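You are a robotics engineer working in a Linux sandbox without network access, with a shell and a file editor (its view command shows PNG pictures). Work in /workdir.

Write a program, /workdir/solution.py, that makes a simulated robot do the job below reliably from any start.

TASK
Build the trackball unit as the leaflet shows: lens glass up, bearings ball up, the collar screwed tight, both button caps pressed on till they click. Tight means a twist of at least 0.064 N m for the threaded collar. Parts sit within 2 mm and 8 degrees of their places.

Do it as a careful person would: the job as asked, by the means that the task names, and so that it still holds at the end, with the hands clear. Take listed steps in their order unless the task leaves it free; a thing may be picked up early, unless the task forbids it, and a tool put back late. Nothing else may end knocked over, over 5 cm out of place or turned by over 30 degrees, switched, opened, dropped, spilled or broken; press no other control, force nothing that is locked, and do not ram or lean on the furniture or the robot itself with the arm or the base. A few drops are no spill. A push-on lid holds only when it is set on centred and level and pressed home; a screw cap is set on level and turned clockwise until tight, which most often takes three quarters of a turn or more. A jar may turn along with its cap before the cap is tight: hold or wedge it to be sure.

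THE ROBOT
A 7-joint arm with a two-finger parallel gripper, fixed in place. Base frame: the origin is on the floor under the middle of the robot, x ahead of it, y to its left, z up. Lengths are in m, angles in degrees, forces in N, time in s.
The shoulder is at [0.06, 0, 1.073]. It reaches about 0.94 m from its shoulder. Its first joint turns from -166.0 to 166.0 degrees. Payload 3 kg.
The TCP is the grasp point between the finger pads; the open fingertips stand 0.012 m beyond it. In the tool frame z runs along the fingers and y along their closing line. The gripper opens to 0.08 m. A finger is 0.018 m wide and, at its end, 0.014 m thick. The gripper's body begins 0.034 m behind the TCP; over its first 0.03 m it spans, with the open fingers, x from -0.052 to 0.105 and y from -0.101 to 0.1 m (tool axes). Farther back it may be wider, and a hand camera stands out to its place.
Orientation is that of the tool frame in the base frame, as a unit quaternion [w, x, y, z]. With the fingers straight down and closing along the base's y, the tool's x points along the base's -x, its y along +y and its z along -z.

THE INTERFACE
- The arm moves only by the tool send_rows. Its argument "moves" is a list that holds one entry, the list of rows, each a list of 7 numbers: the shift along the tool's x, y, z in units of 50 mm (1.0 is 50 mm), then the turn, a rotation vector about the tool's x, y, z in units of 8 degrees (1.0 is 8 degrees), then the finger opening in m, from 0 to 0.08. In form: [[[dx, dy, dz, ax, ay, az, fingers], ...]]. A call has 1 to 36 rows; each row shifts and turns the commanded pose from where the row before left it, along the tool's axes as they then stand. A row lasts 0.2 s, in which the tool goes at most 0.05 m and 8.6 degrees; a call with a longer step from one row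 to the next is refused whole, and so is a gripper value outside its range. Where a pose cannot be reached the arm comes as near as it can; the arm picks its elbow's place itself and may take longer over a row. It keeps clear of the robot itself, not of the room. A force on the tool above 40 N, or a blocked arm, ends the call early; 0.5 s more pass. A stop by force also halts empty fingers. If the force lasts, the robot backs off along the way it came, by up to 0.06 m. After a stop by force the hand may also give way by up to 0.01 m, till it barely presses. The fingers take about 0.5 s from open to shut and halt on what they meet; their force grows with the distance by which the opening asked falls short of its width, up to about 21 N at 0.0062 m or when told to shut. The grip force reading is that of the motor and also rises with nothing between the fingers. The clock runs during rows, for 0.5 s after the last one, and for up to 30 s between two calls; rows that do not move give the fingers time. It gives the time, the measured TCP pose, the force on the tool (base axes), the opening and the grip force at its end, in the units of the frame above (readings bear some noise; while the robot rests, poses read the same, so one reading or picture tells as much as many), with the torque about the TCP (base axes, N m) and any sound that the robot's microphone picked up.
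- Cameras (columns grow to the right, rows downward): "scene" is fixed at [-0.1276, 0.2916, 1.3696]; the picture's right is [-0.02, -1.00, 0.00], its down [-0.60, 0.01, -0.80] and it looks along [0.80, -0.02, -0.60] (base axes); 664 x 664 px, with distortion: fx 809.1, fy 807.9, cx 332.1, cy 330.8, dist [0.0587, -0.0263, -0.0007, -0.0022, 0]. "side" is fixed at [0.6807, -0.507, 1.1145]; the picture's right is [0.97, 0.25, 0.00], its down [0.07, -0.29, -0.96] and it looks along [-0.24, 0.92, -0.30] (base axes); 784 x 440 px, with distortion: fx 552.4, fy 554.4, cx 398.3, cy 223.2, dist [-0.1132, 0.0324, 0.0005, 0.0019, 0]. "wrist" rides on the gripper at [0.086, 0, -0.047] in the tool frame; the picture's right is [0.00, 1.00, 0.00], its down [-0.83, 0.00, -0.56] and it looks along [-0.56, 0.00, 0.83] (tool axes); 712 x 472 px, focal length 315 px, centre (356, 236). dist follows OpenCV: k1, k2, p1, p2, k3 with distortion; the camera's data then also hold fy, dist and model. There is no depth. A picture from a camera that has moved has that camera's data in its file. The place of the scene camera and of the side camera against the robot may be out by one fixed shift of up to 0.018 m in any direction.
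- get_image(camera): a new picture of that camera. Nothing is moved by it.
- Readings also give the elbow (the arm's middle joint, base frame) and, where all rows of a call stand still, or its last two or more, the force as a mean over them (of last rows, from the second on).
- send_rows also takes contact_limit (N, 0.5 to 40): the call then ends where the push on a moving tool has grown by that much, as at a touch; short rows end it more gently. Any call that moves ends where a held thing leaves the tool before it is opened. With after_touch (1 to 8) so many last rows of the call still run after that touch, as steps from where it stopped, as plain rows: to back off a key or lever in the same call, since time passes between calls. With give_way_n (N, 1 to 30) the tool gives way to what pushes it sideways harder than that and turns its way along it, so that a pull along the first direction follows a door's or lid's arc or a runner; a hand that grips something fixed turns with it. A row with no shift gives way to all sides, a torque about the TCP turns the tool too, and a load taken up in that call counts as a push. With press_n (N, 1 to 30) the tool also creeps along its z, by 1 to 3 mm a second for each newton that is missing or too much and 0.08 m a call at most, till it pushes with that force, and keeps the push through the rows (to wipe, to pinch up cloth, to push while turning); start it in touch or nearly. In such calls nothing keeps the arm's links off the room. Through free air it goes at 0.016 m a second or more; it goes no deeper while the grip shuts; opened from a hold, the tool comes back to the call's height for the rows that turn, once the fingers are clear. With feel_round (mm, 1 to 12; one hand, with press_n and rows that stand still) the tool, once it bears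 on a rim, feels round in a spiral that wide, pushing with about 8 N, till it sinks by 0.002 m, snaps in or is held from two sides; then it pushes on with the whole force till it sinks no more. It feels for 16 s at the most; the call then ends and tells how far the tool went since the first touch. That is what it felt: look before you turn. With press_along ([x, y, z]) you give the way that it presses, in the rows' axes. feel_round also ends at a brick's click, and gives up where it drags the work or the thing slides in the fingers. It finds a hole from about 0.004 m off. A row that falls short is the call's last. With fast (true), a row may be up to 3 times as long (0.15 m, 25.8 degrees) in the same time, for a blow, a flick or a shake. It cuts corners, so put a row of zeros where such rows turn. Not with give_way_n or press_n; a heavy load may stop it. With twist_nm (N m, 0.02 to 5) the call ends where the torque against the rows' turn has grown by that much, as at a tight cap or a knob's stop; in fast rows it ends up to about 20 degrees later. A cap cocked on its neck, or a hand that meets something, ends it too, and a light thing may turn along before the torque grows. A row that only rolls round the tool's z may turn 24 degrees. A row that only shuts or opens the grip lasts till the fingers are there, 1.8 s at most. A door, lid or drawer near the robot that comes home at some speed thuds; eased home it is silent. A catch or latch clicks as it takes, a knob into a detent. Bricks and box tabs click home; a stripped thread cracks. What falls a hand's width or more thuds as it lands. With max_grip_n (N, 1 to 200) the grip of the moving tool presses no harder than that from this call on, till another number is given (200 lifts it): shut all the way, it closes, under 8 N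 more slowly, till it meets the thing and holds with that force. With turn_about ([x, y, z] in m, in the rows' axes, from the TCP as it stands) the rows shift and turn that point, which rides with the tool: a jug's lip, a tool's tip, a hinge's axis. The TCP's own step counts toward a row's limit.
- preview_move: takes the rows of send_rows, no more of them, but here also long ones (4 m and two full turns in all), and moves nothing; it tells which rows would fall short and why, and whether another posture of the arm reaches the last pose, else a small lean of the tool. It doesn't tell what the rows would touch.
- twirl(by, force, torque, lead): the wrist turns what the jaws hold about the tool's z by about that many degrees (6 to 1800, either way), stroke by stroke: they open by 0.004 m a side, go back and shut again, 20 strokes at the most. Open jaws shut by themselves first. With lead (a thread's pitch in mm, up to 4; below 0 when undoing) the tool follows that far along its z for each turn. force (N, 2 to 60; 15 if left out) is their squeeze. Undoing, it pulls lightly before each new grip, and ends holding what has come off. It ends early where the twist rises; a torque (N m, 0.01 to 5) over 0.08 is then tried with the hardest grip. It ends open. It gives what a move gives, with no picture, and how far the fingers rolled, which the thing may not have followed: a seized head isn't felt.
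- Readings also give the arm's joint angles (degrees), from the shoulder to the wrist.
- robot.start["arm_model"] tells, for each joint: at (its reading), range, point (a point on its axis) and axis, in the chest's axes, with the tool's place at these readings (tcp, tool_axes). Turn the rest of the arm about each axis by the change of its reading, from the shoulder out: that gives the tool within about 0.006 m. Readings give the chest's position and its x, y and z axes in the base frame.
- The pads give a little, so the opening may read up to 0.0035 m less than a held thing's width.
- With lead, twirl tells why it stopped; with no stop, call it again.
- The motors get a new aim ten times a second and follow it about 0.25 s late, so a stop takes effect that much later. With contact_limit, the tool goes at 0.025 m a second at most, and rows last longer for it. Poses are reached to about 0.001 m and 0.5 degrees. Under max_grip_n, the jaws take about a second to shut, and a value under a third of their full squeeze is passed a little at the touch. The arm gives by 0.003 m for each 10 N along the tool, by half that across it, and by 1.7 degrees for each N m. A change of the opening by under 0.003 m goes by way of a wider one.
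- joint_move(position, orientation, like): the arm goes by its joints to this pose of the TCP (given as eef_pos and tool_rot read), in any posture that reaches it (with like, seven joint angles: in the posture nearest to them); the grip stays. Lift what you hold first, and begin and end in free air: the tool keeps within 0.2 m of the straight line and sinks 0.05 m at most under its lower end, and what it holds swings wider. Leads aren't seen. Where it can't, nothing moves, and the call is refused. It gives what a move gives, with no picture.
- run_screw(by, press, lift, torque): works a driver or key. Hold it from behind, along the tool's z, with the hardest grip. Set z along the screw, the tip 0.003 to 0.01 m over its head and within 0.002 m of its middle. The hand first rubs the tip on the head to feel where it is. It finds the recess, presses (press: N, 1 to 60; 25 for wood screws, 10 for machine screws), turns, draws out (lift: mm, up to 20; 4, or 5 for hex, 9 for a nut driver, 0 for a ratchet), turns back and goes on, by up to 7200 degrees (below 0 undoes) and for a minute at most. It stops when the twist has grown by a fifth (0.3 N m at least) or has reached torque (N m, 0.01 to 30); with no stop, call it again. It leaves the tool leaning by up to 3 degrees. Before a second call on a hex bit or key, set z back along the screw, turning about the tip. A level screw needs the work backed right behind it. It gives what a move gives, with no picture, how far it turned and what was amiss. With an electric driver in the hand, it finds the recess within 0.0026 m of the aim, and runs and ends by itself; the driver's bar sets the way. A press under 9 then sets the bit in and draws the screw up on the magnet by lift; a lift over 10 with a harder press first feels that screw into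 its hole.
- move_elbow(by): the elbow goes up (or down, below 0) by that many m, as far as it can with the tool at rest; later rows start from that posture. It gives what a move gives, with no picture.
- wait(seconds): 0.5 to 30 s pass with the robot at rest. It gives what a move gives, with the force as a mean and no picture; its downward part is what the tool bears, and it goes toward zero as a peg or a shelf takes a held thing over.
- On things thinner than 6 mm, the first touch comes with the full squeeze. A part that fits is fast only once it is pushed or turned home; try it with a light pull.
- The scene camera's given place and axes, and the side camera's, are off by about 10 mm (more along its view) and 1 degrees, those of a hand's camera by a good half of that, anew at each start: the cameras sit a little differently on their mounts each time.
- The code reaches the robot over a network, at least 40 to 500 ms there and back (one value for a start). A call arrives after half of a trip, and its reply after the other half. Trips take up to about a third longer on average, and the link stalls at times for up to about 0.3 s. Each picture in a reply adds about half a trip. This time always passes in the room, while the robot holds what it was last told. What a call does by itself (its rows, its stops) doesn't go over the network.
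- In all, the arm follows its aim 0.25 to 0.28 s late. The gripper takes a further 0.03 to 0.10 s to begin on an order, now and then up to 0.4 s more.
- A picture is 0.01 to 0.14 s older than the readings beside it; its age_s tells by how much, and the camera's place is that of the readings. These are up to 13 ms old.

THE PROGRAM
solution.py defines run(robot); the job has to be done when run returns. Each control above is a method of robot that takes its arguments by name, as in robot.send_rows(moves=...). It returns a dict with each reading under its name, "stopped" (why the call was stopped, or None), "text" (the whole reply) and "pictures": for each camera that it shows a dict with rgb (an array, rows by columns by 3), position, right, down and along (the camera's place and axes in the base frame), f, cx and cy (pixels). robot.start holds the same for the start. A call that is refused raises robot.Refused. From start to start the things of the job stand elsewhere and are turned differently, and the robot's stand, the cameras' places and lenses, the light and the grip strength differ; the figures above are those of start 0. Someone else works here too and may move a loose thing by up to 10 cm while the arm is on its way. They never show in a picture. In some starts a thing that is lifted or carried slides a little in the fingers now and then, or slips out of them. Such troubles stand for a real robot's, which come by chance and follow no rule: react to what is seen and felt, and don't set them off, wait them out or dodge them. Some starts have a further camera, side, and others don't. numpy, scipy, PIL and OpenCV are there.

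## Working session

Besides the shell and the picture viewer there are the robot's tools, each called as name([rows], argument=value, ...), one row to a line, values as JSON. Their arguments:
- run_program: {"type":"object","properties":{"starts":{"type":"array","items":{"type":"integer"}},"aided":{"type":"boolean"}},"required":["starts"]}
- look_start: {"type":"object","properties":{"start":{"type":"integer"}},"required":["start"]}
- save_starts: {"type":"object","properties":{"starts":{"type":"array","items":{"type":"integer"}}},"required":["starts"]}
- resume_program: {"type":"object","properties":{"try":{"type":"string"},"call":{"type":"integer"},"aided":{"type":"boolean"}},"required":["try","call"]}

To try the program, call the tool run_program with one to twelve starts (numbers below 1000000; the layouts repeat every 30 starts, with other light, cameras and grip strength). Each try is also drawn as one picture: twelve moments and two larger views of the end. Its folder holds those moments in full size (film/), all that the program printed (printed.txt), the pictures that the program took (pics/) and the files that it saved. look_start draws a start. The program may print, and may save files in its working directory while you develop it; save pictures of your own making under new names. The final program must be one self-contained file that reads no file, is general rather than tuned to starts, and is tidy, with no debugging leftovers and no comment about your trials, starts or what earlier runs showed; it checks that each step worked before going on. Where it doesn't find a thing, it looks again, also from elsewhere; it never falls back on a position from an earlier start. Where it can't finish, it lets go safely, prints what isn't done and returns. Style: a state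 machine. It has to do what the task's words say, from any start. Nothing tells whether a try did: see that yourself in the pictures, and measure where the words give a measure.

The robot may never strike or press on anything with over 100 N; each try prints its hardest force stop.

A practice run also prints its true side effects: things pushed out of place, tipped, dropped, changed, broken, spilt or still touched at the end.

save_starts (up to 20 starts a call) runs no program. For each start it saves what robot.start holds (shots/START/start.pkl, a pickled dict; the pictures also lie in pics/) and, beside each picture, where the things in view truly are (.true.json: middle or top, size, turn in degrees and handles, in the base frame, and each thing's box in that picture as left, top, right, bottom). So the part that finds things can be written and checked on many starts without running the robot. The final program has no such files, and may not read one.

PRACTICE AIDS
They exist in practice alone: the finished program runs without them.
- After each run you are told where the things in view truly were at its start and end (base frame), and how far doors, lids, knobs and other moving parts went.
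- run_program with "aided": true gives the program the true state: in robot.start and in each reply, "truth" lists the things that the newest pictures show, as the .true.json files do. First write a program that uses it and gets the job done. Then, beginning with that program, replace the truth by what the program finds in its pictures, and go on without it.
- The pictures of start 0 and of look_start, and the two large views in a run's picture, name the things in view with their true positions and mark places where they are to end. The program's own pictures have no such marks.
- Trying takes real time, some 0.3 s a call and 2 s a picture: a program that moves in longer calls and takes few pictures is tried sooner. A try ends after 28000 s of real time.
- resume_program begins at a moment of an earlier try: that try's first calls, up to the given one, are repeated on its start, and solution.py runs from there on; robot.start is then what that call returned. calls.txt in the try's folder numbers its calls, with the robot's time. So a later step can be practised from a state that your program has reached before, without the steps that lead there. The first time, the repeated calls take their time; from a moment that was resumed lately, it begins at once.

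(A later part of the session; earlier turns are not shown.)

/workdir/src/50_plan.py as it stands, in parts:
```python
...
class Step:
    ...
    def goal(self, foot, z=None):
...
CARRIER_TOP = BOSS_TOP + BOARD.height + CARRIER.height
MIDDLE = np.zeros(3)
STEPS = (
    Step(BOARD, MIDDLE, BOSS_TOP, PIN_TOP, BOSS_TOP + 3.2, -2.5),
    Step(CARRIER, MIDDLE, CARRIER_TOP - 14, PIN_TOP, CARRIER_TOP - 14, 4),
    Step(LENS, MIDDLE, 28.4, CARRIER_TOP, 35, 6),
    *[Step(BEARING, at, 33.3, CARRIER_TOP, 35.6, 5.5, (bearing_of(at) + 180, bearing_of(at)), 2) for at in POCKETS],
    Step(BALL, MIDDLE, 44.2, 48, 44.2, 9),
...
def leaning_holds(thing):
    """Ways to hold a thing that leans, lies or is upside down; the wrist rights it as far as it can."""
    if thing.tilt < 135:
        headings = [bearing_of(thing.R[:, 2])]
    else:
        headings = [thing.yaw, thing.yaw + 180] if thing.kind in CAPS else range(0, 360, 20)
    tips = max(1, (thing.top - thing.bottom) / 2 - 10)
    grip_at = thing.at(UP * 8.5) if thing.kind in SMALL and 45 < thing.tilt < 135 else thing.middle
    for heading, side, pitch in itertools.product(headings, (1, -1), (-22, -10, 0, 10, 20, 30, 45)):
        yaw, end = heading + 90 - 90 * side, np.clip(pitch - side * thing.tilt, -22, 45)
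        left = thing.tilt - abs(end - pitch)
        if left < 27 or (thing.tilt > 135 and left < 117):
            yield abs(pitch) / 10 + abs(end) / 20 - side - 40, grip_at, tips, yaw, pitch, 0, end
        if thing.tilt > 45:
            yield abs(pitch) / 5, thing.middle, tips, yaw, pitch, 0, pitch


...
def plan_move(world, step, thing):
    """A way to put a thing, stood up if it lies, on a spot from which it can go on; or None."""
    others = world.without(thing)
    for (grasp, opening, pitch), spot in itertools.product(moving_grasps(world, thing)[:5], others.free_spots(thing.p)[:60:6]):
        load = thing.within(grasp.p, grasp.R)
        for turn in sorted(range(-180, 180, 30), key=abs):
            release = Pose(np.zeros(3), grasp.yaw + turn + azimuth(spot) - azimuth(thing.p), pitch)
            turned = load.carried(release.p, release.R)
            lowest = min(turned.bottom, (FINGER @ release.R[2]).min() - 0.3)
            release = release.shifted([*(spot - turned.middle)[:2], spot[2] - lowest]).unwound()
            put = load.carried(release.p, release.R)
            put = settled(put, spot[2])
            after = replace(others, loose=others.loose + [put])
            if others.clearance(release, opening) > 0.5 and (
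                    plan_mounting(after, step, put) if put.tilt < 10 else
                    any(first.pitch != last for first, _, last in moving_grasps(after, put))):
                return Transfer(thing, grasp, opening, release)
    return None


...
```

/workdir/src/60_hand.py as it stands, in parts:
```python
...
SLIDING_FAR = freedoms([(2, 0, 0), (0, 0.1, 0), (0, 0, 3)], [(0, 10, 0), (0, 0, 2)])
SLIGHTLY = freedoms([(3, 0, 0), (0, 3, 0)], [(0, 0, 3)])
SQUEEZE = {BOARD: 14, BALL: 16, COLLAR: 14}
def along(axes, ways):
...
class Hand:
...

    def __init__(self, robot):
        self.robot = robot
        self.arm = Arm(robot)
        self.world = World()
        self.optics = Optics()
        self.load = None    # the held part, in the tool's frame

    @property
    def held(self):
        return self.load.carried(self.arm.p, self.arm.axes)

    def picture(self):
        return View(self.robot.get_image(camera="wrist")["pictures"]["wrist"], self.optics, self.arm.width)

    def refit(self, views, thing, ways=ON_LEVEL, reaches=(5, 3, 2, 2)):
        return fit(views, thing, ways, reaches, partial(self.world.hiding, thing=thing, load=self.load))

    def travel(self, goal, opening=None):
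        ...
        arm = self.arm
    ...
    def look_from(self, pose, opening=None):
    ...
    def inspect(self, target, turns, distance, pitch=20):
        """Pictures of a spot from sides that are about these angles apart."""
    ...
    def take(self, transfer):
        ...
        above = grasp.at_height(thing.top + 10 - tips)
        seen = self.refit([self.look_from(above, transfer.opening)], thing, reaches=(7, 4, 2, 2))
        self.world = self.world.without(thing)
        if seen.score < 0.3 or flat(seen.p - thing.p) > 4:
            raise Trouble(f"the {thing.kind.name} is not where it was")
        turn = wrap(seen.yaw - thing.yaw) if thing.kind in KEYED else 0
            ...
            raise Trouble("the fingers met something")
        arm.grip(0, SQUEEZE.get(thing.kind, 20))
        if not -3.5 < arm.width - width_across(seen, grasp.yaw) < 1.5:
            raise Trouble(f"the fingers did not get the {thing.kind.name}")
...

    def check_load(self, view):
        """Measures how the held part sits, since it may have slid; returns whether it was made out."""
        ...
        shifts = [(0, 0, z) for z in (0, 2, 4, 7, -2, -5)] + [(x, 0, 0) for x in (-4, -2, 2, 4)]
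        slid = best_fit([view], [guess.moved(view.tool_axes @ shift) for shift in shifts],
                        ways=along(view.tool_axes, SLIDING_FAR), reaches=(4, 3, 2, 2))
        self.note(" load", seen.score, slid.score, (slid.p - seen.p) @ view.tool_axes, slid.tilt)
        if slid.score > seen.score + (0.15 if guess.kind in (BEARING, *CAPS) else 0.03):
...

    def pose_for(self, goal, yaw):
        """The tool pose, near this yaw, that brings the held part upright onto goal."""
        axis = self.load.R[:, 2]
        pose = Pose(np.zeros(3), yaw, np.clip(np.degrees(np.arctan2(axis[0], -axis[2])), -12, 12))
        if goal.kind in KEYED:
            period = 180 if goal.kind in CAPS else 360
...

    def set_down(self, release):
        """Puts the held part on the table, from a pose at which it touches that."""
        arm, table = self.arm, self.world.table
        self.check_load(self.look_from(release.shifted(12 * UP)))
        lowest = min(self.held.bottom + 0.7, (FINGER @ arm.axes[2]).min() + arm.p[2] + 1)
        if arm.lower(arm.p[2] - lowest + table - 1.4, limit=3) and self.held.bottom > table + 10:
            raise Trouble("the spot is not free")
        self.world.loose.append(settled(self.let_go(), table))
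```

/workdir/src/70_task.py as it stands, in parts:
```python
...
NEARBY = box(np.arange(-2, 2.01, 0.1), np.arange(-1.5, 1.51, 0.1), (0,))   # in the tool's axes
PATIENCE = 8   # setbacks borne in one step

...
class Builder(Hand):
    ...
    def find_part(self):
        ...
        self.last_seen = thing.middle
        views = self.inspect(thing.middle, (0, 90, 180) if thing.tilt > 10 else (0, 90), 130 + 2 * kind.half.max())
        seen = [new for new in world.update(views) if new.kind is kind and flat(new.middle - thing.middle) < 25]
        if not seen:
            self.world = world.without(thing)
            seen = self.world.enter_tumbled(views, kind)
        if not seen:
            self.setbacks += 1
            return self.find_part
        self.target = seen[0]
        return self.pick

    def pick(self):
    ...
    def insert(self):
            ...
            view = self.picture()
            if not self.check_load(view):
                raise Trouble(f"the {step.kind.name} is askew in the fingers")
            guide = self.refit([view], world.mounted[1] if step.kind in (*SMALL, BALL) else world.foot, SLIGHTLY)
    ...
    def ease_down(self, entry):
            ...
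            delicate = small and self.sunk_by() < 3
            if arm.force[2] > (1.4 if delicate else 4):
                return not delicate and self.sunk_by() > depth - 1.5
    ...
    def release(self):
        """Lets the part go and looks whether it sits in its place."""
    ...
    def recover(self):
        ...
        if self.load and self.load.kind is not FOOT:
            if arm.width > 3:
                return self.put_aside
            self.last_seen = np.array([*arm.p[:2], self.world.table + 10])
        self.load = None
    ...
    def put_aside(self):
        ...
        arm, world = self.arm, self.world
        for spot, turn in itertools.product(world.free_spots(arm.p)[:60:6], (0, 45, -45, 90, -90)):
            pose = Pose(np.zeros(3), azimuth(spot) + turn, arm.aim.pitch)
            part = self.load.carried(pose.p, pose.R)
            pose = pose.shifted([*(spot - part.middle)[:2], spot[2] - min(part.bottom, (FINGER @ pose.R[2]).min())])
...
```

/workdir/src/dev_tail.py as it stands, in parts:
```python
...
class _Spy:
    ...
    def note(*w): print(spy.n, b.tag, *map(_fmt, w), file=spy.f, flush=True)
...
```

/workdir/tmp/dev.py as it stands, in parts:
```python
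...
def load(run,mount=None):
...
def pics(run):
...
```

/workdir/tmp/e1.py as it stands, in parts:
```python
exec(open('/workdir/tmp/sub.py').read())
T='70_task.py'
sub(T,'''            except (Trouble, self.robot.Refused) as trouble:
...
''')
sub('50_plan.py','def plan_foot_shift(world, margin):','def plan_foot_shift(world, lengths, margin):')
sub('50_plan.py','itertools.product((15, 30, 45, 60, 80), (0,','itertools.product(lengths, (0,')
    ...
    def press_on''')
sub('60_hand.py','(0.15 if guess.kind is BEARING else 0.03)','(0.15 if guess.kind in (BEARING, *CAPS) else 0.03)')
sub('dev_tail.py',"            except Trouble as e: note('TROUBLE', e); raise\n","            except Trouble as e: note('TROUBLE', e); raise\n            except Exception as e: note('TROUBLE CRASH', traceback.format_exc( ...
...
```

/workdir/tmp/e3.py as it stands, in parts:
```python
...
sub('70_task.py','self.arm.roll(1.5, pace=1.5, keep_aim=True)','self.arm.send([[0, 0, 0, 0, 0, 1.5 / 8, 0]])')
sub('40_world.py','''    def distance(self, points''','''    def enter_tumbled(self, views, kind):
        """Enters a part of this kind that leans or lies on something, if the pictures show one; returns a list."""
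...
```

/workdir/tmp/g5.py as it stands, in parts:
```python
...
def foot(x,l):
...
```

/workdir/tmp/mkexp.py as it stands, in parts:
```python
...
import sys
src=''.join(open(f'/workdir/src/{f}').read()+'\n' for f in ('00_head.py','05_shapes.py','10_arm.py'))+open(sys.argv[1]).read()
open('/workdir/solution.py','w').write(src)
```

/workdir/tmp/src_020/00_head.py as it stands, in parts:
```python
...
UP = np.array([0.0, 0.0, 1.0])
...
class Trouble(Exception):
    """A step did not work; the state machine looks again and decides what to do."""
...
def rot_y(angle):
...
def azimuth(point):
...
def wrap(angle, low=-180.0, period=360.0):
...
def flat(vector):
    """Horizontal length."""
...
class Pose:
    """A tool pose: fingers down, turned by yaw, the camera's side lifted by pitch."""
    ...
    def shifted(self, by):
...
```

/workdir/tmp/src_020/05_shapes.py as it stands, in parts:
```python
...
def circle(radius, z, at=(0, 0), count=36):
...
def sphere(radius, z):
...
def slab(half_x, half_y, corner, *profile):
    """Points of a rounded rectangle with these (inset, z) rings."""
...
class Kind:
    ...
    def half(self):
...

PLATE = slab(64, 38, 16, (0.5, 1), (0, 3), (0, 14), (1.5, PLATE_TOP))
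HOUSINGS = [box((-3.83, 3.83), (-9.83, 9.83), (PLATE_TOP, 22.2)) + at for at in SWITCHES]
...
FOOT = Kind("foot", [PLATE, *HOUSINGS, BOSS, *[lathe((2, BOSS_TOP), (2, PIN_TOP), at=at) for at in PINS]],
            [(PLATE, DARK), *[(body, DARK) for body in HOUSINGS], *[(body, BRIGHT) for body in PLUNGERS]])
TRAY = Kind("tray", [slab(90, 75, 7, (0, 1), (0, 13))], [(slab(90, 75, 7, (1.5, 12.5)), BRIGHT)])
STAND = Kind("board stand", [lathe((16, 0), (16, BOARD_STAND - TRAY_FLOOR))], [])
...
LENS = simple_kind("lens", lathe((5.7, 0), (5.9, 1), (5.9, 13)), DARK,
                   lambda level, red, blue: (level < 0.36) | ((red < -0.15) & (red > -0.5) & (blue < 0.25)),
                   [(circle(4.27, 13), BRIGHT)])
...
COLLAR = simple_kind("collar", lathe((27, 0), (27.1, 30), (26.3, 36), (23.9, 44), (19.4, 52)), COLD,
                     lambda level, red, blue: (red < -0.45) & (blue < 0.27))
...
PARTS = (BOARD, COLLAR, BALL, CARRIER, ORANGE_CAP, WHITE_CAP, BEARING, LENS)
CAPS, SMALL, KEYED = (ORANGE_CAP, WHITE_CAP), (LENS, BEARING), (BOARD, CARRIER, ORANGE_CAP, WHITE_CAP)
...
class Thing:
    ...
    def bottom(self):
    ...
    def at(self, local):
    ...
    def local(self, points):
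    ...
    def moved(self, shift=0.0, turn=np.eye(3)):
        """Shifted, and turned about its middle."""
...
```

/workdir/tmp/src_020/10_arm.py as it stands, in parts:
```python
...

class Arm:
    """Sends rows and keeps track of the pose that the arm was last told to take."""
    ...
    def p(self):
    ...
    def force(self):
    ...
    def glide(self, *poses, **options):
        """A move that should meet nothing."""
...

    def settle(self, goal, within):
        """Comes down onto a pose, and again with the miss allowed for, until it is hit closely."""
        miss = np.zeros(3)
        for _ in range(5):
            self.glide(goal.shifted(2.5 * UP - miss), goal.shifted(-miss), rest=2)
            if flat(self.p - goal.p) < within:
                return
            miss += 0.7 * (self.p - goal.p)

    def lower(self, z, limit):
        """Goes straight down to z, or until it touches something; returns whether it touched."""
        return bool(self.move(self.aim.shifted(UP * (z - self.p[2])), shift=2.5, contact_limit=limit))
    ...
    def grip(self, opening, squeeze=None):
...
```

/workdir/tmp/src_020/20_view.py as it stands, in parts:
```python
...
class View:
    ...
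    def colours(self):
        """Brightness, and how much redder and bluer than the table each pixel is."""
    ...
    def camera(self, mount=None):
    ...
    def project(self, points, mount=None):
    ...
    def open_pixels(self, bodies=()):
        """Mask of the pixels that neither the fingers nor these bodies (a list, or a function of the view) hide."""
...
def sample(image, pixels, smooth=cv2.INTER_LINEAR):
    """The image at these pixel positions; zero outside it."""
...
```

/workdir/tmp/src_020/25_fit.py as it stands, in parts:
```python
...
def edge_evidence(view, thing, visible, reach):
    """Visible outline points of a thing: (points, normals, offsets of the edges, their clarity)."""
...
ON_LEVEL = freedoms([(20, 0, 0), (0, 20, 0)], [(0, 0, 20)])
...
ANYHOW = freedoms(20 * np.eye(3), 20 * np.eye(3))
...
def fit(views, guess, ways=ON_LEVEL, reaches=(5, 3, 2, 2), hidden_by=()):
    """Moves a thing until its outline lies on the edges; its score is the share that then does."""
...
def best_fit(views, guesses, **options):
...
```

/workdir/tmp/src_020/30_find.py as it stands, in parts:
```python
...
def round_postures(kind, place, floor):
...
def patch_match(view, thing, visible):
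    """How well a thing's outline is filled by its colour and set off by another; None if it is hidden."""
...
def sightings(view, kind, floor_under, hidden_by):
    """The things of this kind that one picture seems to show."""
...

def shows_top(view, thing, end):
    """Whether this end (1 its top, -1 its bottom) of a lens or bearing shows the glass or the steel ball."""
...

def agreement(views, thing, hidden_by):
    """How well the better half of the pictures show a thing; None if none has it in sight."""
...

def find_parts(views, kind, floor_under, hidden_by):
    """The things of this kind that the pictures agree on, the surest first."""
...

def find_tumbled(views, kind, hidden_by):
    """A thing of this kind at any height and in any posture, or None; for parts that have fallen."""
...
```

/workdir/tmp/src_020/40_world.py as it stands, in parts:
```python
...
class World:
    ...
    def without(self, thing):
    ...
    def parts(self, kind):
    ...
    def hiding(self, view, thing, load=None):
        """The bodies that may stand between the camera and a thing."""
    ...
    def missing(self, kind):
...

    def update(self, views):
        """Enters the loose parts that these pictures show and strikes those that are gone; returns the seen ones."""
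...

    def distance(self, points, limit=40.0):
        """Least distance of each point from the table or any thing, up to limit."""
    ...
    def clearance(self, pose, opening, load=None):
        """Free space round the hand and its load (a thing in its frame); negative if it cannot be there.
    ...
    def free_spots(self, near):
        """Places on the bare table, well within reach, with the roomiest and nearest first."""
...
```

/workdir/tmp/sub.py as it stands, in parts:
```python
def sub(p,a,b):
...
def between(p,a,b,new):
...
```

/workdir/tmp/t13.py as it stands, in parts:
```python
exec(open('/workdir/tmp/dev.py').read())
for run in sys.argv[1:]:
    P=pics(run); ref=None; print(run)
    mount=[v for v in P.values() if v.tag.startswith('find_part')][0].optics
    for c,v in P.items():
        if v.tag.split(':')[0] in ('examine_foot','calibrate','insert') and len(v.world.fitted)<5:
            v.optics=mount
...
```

View /workdir/tmp/a.png

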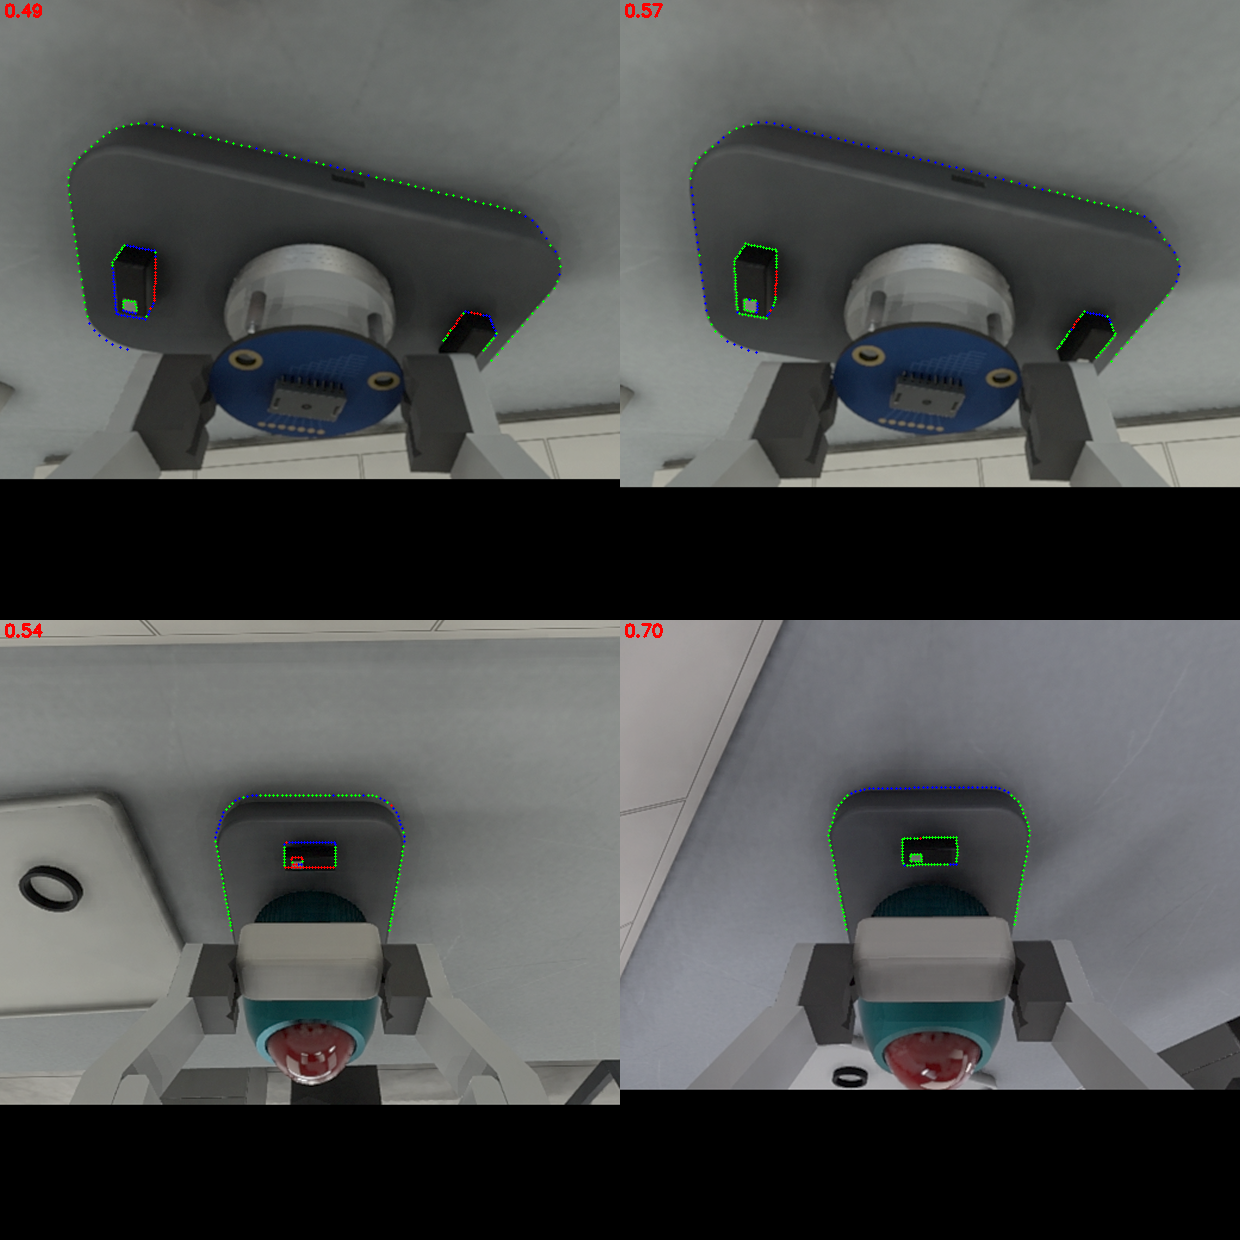

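```bash
cd /workdir && cat > tmp/t15.py <<'EOF'
exec(open('/workdir/tmp/dev.py').read())
R=[]
for d in sorted(glob.glob('/workdir/runs/021*')):
    P=pics(d.split('/')[-1]); opt=[v for v in P.values() if v.tag.startswith('find_part')][0]; table=opt.world.table; rows=[]
    for c,v in P.items():
        if v.tag.split(':')[0] in ('examine_foot','insert','calibrate') and v.world.foot:
            v.optics=opt.optics
            g=replace(v.world.foot,p=np.array([*v.world.foot.p[:2],table]),sunk=table+8)
            hid=partial(v.world.hiding,thing=replace(g,sunk=-np.inf),load=v.load)
            t=fit([v],g,SLIGHTLY,hidden_by=hid)
            if t.score<0.7: continue
            t.sunk=-np.inf
            pts,n,off,cl=edge_evidence(v,t,v.open_pixels(hid),4)
            k=(pts[:,2]<table+3.5)&(cl>.5)
            if k.sum()<5: continue
            eye=v.camera()[0]; l=t.local(pts[k]); out=np.sign(l)*np.maximum(abs(l)-[48,22,99],0); out=(out/np.linalg.norm(out,axis=1,keepdims=True))@t.R.T
            per=((v.project(pts[k]+out*.1)-v.project(pts[k]))*n[k]).sum(1)*10
            ray=eye-pts[k]; slope=(ray*out).sum(1)/ray[:,2]
            rows+=list(zip(slope,off[k]/per))
    rows=np.array(rows); R.append(rows)
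    print(d[-2:],[round(float(np.median(rows[(rows[:,0]>a)&(rows[:,0]<a+.2),1])),2) if ((rows[:,0]>a)&(rows[:,0]<a+.2)).sum()>5 else None for a in np.arange(0,1.2,.2)])
rows=np.vstack(R); print([round(float(np.median(rows[(rows[:,0]>a)&(rows[:,0]<a+.2),1])),2) for a in np.arange(0,1.2,.2)])
EOF
python3 tmp/t15.py 2>&1 | grep -v Warn
```

```text
  return _methods._mean(a, axis=axis, dtype=dtype,
  ret = ret.dtype.type(ret / rcount)
61 [-0.17, -0.02, -0.77, None, None, None]
63 [-0.02, -0.04, -0.84, -1.02, None, None]
64 [-0.54, -0.16, -0.75, None, None, None]
66 [0.0, -0.19, -0.6, None, None, None]
67 [-0.08, -0.15, -0.91, None, None, None]
68 [0.02, -0.23, -0.9, None, None, None]
69 [-0.1, -0.12, None, None, None, None]
70 [-0.04, -0.1, -0.53, -0.96, None, None]
72 [-0.1, -0.23, -0.7, None, None, None]
73 [0.03, -0.17, -0.44, None, None, None]
74 [-0.01, -0.13, -0.85, -0.89, None, None]
75 [-0.03, -0.15, -0.62, None, None, None]
[-0.07, -0.14, -0.75, -0.93, nan, nan]
```

```bash
cd /workdir && cat > tmp/e2.py <<'EOF'
exec(open('/workdir/tmp/sub.py').read())
T='70_task.py'; H='60_hand.py'; W='40_world.py'; F='30_find.py'; S='05_shapes.py'; A='10_arm.py'
sub(S,'(0.5, 1), (0, 3), (0, 14)','(6, 0), (0, 3.2), (0, 14)')
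sub(S,'slab(90, 75, 7, (0, 1), (0, 13))','slab(90, 75, 7, (0, 0), (0, 13))')
sub(S,'lambda level, red, blue: (level < 0.36) | ((red < -0.15) & (red > -0.5) & (blue < 0.25))','lambda level, red, blue: (red > -0.55) & ((level < 0.36) | (red < -0.15) & (blue < 0.25))')
between(A,'    def settle(','    def lower(','''    def settle(self, goal, within):
        """Comes down onto a pose, and again with the miss allowed for, until it is hit closely or something is felt."""
        self.glide(goal.shifted(4 * UP), rest=2)
        miss = 0.3 * (self.p - self.aim.p) * [1, 1, 0]
        for _ in range(5):
            self.glide(goal.shifted(2.5 * UP - miss), goal.shifted(-miss), rest=2)
            if flat(self.p - goal.p) < within or self.force[2] > LIGHT_TOUCH:
                return
            miss += 0.7 * (self.p - goal.p)

''')
sub(A,'class Arm:','LIGHT_TOUCH = 1.4   # N\n\n\nclass Arm:')
sub(T,'(1.4 if delicate else 4)','(LIGHT_TOUCH if delicate else 4)')
between(F,'def shows_top(','def agreement(','''def top_vote(view, thing):
    """Positive where a picture shows the glass of a lens or the ball of a bearing at its top, negative at its bottom."""
    toward = view.camera()[0] - thing.middle
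    facing = toward @ thing.R[:, 2] / np.linalg.norm(toward)

    def brightness(points):
        return sample(view.colours[0], view.project(thing.at(points)))

    if thing.kind is LENS:
        glass = np.median(brightness(circle(1.2, 6.5 + 6.5 * np.sign(facing)))) > 0.42
        vote = (1 if glass == (facing > 0) else -1) * max(abs(facing) - 0.25, 0)
    else:
        glitter = brightness(sphere(1.4, 14.2)).std() - brightness(sphere(1.4, -2.2)).std()
        vote = glitter * max(0.5 - abs(facing), 0)
    return vote / (toward @ toward)


def right_way_up(views, thing, hidden_by):
    """A lens or bearing, turned end for end if the pictures show its top at the other end."""
    if sum(top_vote(view, thing) for view in views if patch_match(view, thing, view.open_pixels(hidden_by))) >= 0:
        return thing
    return replace(thing, p=thing.at(UP * (13 if thing.kind is LENS else 12)), R=thing.R @ rot_y(180))


''')
between(F,'def find_parts(','def find_tumbled(','''def find_parts(views, kind, floor_under, hidden_by, known=()):
    """The things of this kind that the pictures agree on, the surest first; known ones are looked for in place too."""
    seen = sorted((thing for view in views for thing in sightings(view, kind, floor_under, hidden_by)),
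                  key=lambda thing: -thing.score)
    clusters = [[thing] for thing in known]
    while seen:
        guesses = [thing for thing in seen if same_spot(thing, seen[0])]
        seen = [thing for thing in seen if thing not in guesses]
        if kind in SMALL:
            guesses = round_postures(kind, np.median([thing.middle for thing in guesses], axis=0), guesses[0].bottom)
        clusters.append(guesses)
    masks, fitted, found = [view.open_pixels(hidden_by) for view in views], [], []
    for guesses in clusters:
        showing = [view for view, mask in zip(views, masks) if patch_match(view, guesses[0], mask) is not None]
        leaning = abs(wrap(guesses[0].tilt, -45, 90)) > 1 and len(showing) > 1
        thing = best_fit(showing, guesses, ways=ANYHOW if leaning else ON_LEVEL, reaches=(3, 2, 2), hidden_by=hidden_by)
        fitted.append(replace(thing, score=agreement(showing, thing, hidden_by) or 0))
    for thing in sorted(fitted, key=lambda thing: -thing.score):
        if thing.score > 0.33 and not any(same_spot(thing, other) for other in found):
            found.append(right_way_up(views, thing, hidden_by) if kind in SMALL else thing)
    return found


''')
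sub(F,'def find_parts(','''def same_spot(thing, other):
    return flat(thing.middle - other.middle) < thing.kind.half.min() + 5


def find_parts(''')
between(W,'    def update(','    def distance(','''    def update(self, views, held=None):
        """Enters the loose parts that these pictures show and strikes those that are gone; returns the seen ones."""
        hidden, seen = self.screens + (held.bodies if held else []), []
        for kind in PARTS:
            known = self.parts(kind)
            room = self.missing(kind) + len(known) - bool(held and held.kind is kind)
            found = find_parts(views, kind, self.floor_under, hidden, known) if room > 0 else []
            ranked = [(new.score + any(same_spot(old, new) for old in known), new) for new in found]
            for old in known:
                matches = [patch_match(view, old, view.open_pixels(hidden)) for view in views]
                matches = [match for match in matches if match is not None]
                gone = len(matches) >= min(len(views), 2) > 0 and max(matches) < 0.15
                if not gone and not any(same_spot(old, new) for new in found):
                    ranked.append((0.5, old))
            kept = [thing for _, thing in sorted(ranked, key=lambda entry: -entry[0])[:room]]
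            self.loose = [thing for thing in self.loose if thing.kind is not kind] + kept
            seen += [thing for thing in kept if thing in found]
            hidden = hidden + [body for thing in kept if thing in found or kind is COLLAR for body in thing.bodies]
        return seen

    def enter_tumbled(self, views, kind, instead_of=None):
        """Enters a part that leans or lies on something, if the pictures show that better; returns it or None."""
        others = self.without(instead_of).loose
        part = find_tumbled(views, kind, self.screens + [body for thing in others for body in thing.bodies])
        if not part or instead_of and part.score < instead_of.score + 0.12:
            return None
        self.loose = others + [part]
        return part

''')
sub(T,'''        views = self.inspect(thing.middle, (0, 90, 180) if thing.tilt > 10 else (0, 90), 130 + 2 * kind.half.max())
        seen = [new for new in world.update(views) if new.kind is kind and flat(new.middle - thing.middle) < 25]
        if not seen:
            self.world = world.without(thing)
            seen = self.world.enter_tumbled(views, kind)
        if not seen:
            self.setbacks += 1
            return self.find_part
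        self.target = seen[0]
        return self.pick
''','''        turns = (0, 90, 180) if thing.tilt > 10 else (0, 90)
        views = self.inspect(thing.middle, turns, 130 + 2 * kind.half.max(), pitch=0 if kind is LENS else 20)
        seen = [new for new in world.update(views) if new.kind is kind and flat(new.middle - thing.middle) < 25]
        self.target = seen[0] if seen else None
        self.note("target", [(new.score, new.tilt) for new in seen])
        if not seen:
            world.loose = world.without(thing).loose
        if not seen or self.setbacks and seen[0].score < 0.55:
            self.target = world.enter_tumbled(views, kind, instead_of=self.target) or self.target
        if self.target and (self.target.tilt <= 10 or thing.tilt > 10):
            return self.pick
        self.setbacks += 1
        return self.find_part
''')
sub(T,'PATIENCE = 8 ','PATIENCE = 16')
sub(T,'''            if not self.check_load(view):
''','''            if not self.check_load(view) or abs(self.upright_pitch) > 14:
''')
sub(T,'''            if arm.width > 3:
                return self.put_aside
''','''            arm.grip(0)
            if arm.width > 3:
                return self.put_aside
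''')
sub(T,'''        for spot, turn in itertools.product(world.free_spots(arm.p)[:60:6], (0, 45, -45, 90, -90)):
            pose = Pose(np.zeros(3), azimuth(spot) + turn, arm.aim.pitch)
''','''        pitch = np.clip(self.upright_pitch if -47 < self.upright_pitch < 70 else arm.aim.pitch, *PITCHES)
        for spot, turn in itertools.product(world.free_spots(arm.p)[:60:6], (0, 45, -45, 90, -90)):
            pose = Pose(np.zeros(3), azimuth(spot) + turn, pitch)
''')
sub('50_plan.py','np.clip(pitch - side * thing.tilt, -22, 45)','np.clip(pitch - side * thing.tilt, *PITCHES)')
sub('50_plan.py','MIDDLE = np.zeros(3)\n','MIDDLE = np.zeros(3)\nPITCHES = (-22, 45)   # between these the hand stays clear of the table\n')
sub(H,'''    def picture(self):''','''    @property
    def upright_pitch(self):
        """The tool's pitch at which the held part is upright."""
        axis = self.load.R[:, 2]
        return np.degrees(np.arctan2(axis[0], -axis[2]))

    def picture(self):''')
sub(H,'''        axis = self.load.R[:, 2]
        pose = Pose(np.zeros(3), yaw, np.clip(np.degrees(np.arctan2(axis[0], -axis[2])), -12, 12))
''','''        pose = Pose(np.zeros(3), yaw, np.clip(self.upright_pitch, -12, 12))
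''')
sub(H,'''        seen = self.refit([self.look_from(above, transfer.opening)], thing, reaches=(7, 4, 2, 2))
        self.world = self.world.without(thing)
        if seen.score < 0.3 or flat(seen.p - thing.p) > 4:
''','''        view = self.look_from(above, transfer.opening)
        in_sight = patch_match(view, thing, view.open_pixels(self.world.hiding(view, thing))) is not None
        seen = self.refit([view], thing, reaches=(7, 4, 2, 2)) if in_sight or thing.kind is FOOT else thing
        self.world = self.world.without(thing)
        if seen.score < 0.3 or flat(seen.p - thing.p) > 4:
''')
sub(H,'''        arm.grip(0, SQUEEZE.get(thing.kind, 20))
''','''        if on_floor:
            arm.grip(0, 5)
        arm.grip(0, SQUEEZE.get(thing.kind, 20))
''')
sub(H,'''        slid = best_fit([view], [guess.moved(view.tool_axes @ shift) for shift in shifts],
                        ways=along(view.tool_axes, SLIDING_FAR), reaches=(4, 3, 2, 2))
''','''        swings = [view.tool_axes @ rot_y(angle) @ view.tool_axes.T for angle in (-35, -20, 20, 35) if guess.kind in SMALL]
        guesses = [guess.moved(view.tool_axes @ shift) for shift in shifts] + [guess.moved(turn=turn) for turn in swings]
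        slid = best_fit([view], guesses, ways=along(view.tool_axes, SLIDING_FAR), reaches=(4, 3, 2, 2))
''')
between(H,'    def set_down(','        lowest = ','''    def set_down(self, release):
        """Puts the held part on the table, from a pose at which it touches that, after a look at the spot."""
        arm, table = self.arm, self.world.table
        view = self.look_from(release.shifted(58 * UP))
        self.check_load(view)
        self.world.update([view], self.held)
        if replace(self.world, table=-np.inf).clearance(release, arm.width + 10, self.load) < 0.5:
            raise Trouble("the spot is not free")
        arm.glide(release.shifted(12 * UP), shift=5, rest=2, contact_limit=4)
''')
EOF
python3 tmp/e2.py && python3 mk.py && cat > tmp/t16.py <<'EOF'
# replays every find_part of the runs; prints what it makes of the target against the truth
exec(open('/workdir/tmp/dev.py').read())
import copy
NM={'board':'board','carrier':'carrier','lens':'lens','bearing':'ball bearing','ball':'red ball','collar':'collar','orange cap':'cap','white cap':'cap'}
only=sys.argv[2:] 
for d in sorted(glob.glob(f'/workdir/runs/{sys.argv[1]}*')):
    P=pics(d.split('/')[-1]); groups=[]; out=[]
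    for c,v in P.items():
        if v.tag.startswith('find_part'):
            key=(v.tag,[tuple(t.p) for t in v.world.loose])
            if groups and groups[-1][0]==key and c-groups[-1][1][-1]<=4: groups[-1][1].append(c)
            else: groups.append((key,[c]))
    for _,cs in groups:
        V=[P[c] for c in cs]; w=V[0].world; kind=STEPS[len(w.fitted)].kind
        if only and kind.name not in only: continue
        thing=min(w.parts(kind),key=lambda t:(t.tilt>10,flat(t.p-w.foot.p)))
        seen=[n for n in w.update(V) if n.kind is kind and flat(n.middle-thing.middle)<25]
        T=[t for v in V for t in v.truth if NM[kind.name] in t['name']]
        if not T: out.append(f'{cs[0]}:{kind.name} notruth'); continue
        t=min(T,key=lambda t:flat(np.array(t['centre'])*1000-thing.middle))
        if not seen: out.append(f'[{cs[0]} {kind.name} NONE true tilt {t["tilt"]} d {flat(np.array(t["centre"])*1000-thing.middle):.0f}]'); continue
        e=np.linalg.norm(seen[0].middle-np.array(t['centre'])*1000); bad=e>1.7 or abs(seen[0].tilt-t['tilt'])>6
        out.append(f'[{cs[0]} {kind.name} e {e:.1f} tilt {seen[0].tilt:.0f}/{t["tilt"]} s {seen[0].score:.2f}{" BAD" if bad else ""}]' if bad or t['tilt']>5 else f'{kind.name[:3]}{seen[0].score*100:.0f}')
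    print(d[-2:],' '.join(out),flush=True)
EOF
(python3 tmp/t16.py '021_start6' > tmp/o1.txt 2>&1 &) ; python3 tmp/t16.py '021_start7'; sleep 20; cat tmp/o1.txt
```

```text
98001
70 boa94 car82 len94 len92 bea85 bea74 bea72 bea90 bal72 col77 ora61 ora36 whi46
72 boa93 boa92 car84 len90 bea91 bea88 bea91 bal72 col71 ora43 whi35 whi61
73 boa94 [50 board e 4.4 tilt 0/9 s 0.63 BAD] boa96 car83 len95 bea86 bea95 bea94 bea84 bal82 col65 ora56 whi49
74 boa93 car76 len90 bea80 bea82 bea83 bea90 bea82 [386 bearing e 0.5 tilt 90/90 s 0.79] [405 bearing e 0.3 tilt 90/90 s 0.57] [422 bearing e 0.9 tilt 90/90 s 0.68] [441 bearing e 0.7 tilt 90/90 s 0.69] [458 bearing e 0.3 tilt 90/90 s 0.79] bea89 bal60 col72 ora62 whi53 whi60 whi44
75 boa96 car85 len91 bea90 bea90 [167 bearing e 0.7 tilt 90/90 s 0.83] [186 bearing e 0.6 tilt 90/90 s 0.74] bea82 [229 bearing e 1.3 tilt 90/90 s 0.76] [248 bearing e 0.7 tilt 90/90 s 0.59] [265 bearing e 0.7 tilt 90/90 s 0.72] [282 bearing e 0.6 tilt 90/90 s 0.70] [299 bearing e 0.6 tilt 90/90 s 0.71] [316 bearing e 0.5 tilt 90/90 s 0.65]
61 boa91 car85 car83 [128 lens e 0.6 tilt 90/90 s 0.90] [145 lens e 0.9 tilt 90/90 s 0.83] len91 bea85 bea82 bea80 bal80 col62 col60 ora49 whi64
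63 boa97 car84 len92 bea90 bea85 bea73 bal68 col67 ora46 ora49 whi75
64 boa89 car85 len86 bea85 bea86 bea93 bal73 col61 ora73 whi63
66 boa98 car82 len85 len78 len78 len82 [141 lens NONE true tilt 0 d 499] [167 lens NONE true tilt 0 d 680] [190 lens NONE true tilt 0 d 511] [212 lens NONE true tilt 0 d 683] [231 lens NONE true tilt 0 d 851]
67 boa95 car85 len88 bea85 bea91 bea88 bea85 bea81 bal75 col76 ora51 ora50 [323 white cap NONE true tilt 0 d 1] whi70
68 boa93 car83 len92 len92 bea92 bea90 bea83 bal67 bal73 col62 ora51 whi41
69 boa98 [51 board e 1.6 tilt 26/25 s 0.90] [68 board e 2.4 tilt 25/25 s 0.90 BAD] boa94 boa94 [138 board e 1.6 tilt 24/24 s 0.73] [155 board e 1.2 tilt 25/24 s 0.75]
```

```bash
cd /workdir && ls && wc -l src/* solution.py && ls runs | tail -30 && nproc && cat mk.py
```

```text
mk.py
pics
runs
shots
solution.py
src
start0
tmp
   108 src/00_head.py
   183 src/05_shapes.py
   107 src/10_arm.py
   151 src/20_view.py
   127 src/25_fit.py
   263 src/30_find.py
   204 src/40_world.py
   200 src/50_plan.py
   148 src/60_hand.py
   409 src/70_task.py
    22 src/dev_survey.py
    76 src/dev_tail.py
  1983 solution.py
  3981 total
015_start37
015_start38
015_start39
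015_start40
015_start41
015_start42
015_start43
016_start0
017_start0
018_start0
018_start31
019_start0
019_start31
020_start61
020_start62
020_start65
020_start71
021_start61
021_start63
021_start64
021_start66
021_start67
021_start68
021_start69
021_start70
021_start72
021_start73
021_start74
021_start75
022_start74
2
"""mk.py [final | RUN CALL]: assembles solution.py"""
import glob,sys,re,pickle,base64
src='\n'.join(open(f).read().rstrip('\n')+'\n\n' for f in sorted(glob.glob('/workdir/src/[0-9]*.py'))).rstrip('\n')+'\n'
if sys.argv[1:]==['final']: src=re.sub(r'(?m)^ *self\.note\(.*\n','',src)
else:
    body=src[src.index('class Builder'):]
    states=sorted(set(re.findall(r'self\.(\w+)(?![\w(.\[])',body)+['find_work','give_up'])&set(re.findall(r'    def (\w+)\(self\):',body))-{'step','sunk_by'})
    tail=open('/workdir/src/dev_tail.py').read(); res='None'; c0=0
    if sys.argv[1:]:
        ns={}; exec(src+'\nCALL0=0\n'+tail,ns)
        L=pickle.load(open(glob.glob(f'/workdir/runs/{sys.argv[1]}*/log.pkl')[0],'rb')); c0=int(sys.argv[2])
        st=ns['_loads'](L['snaps'][c0]); st['world'].top_view=ns['_loads'](L['top'])
        if sys.argv[3:]: st['_state']=sys.argv[3]
        tv=st['world'].top_view
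        if tv is not None:
            for k,v in tv.__dict__.items(): setattr(tv,k,v.astype('float32'))
        pickle.dump(ns['_dumps'](st),open('/workdir/tmp/resume.pkl','wb'))
        import zlib
        res=f"base64.b64encode(__import__('zlib').decompress(base64.b64decode({base64.b64encode(zlib.compress(ns['_dumps'](st)))!r})))"
    src+=tail+f'STATES={states!r}\nCALL0={c0}\nRESUME={res}\n'
open('/workdir/solution.py','w').write(src); compile(src,'solution.py','exec'); print(len(src))
```

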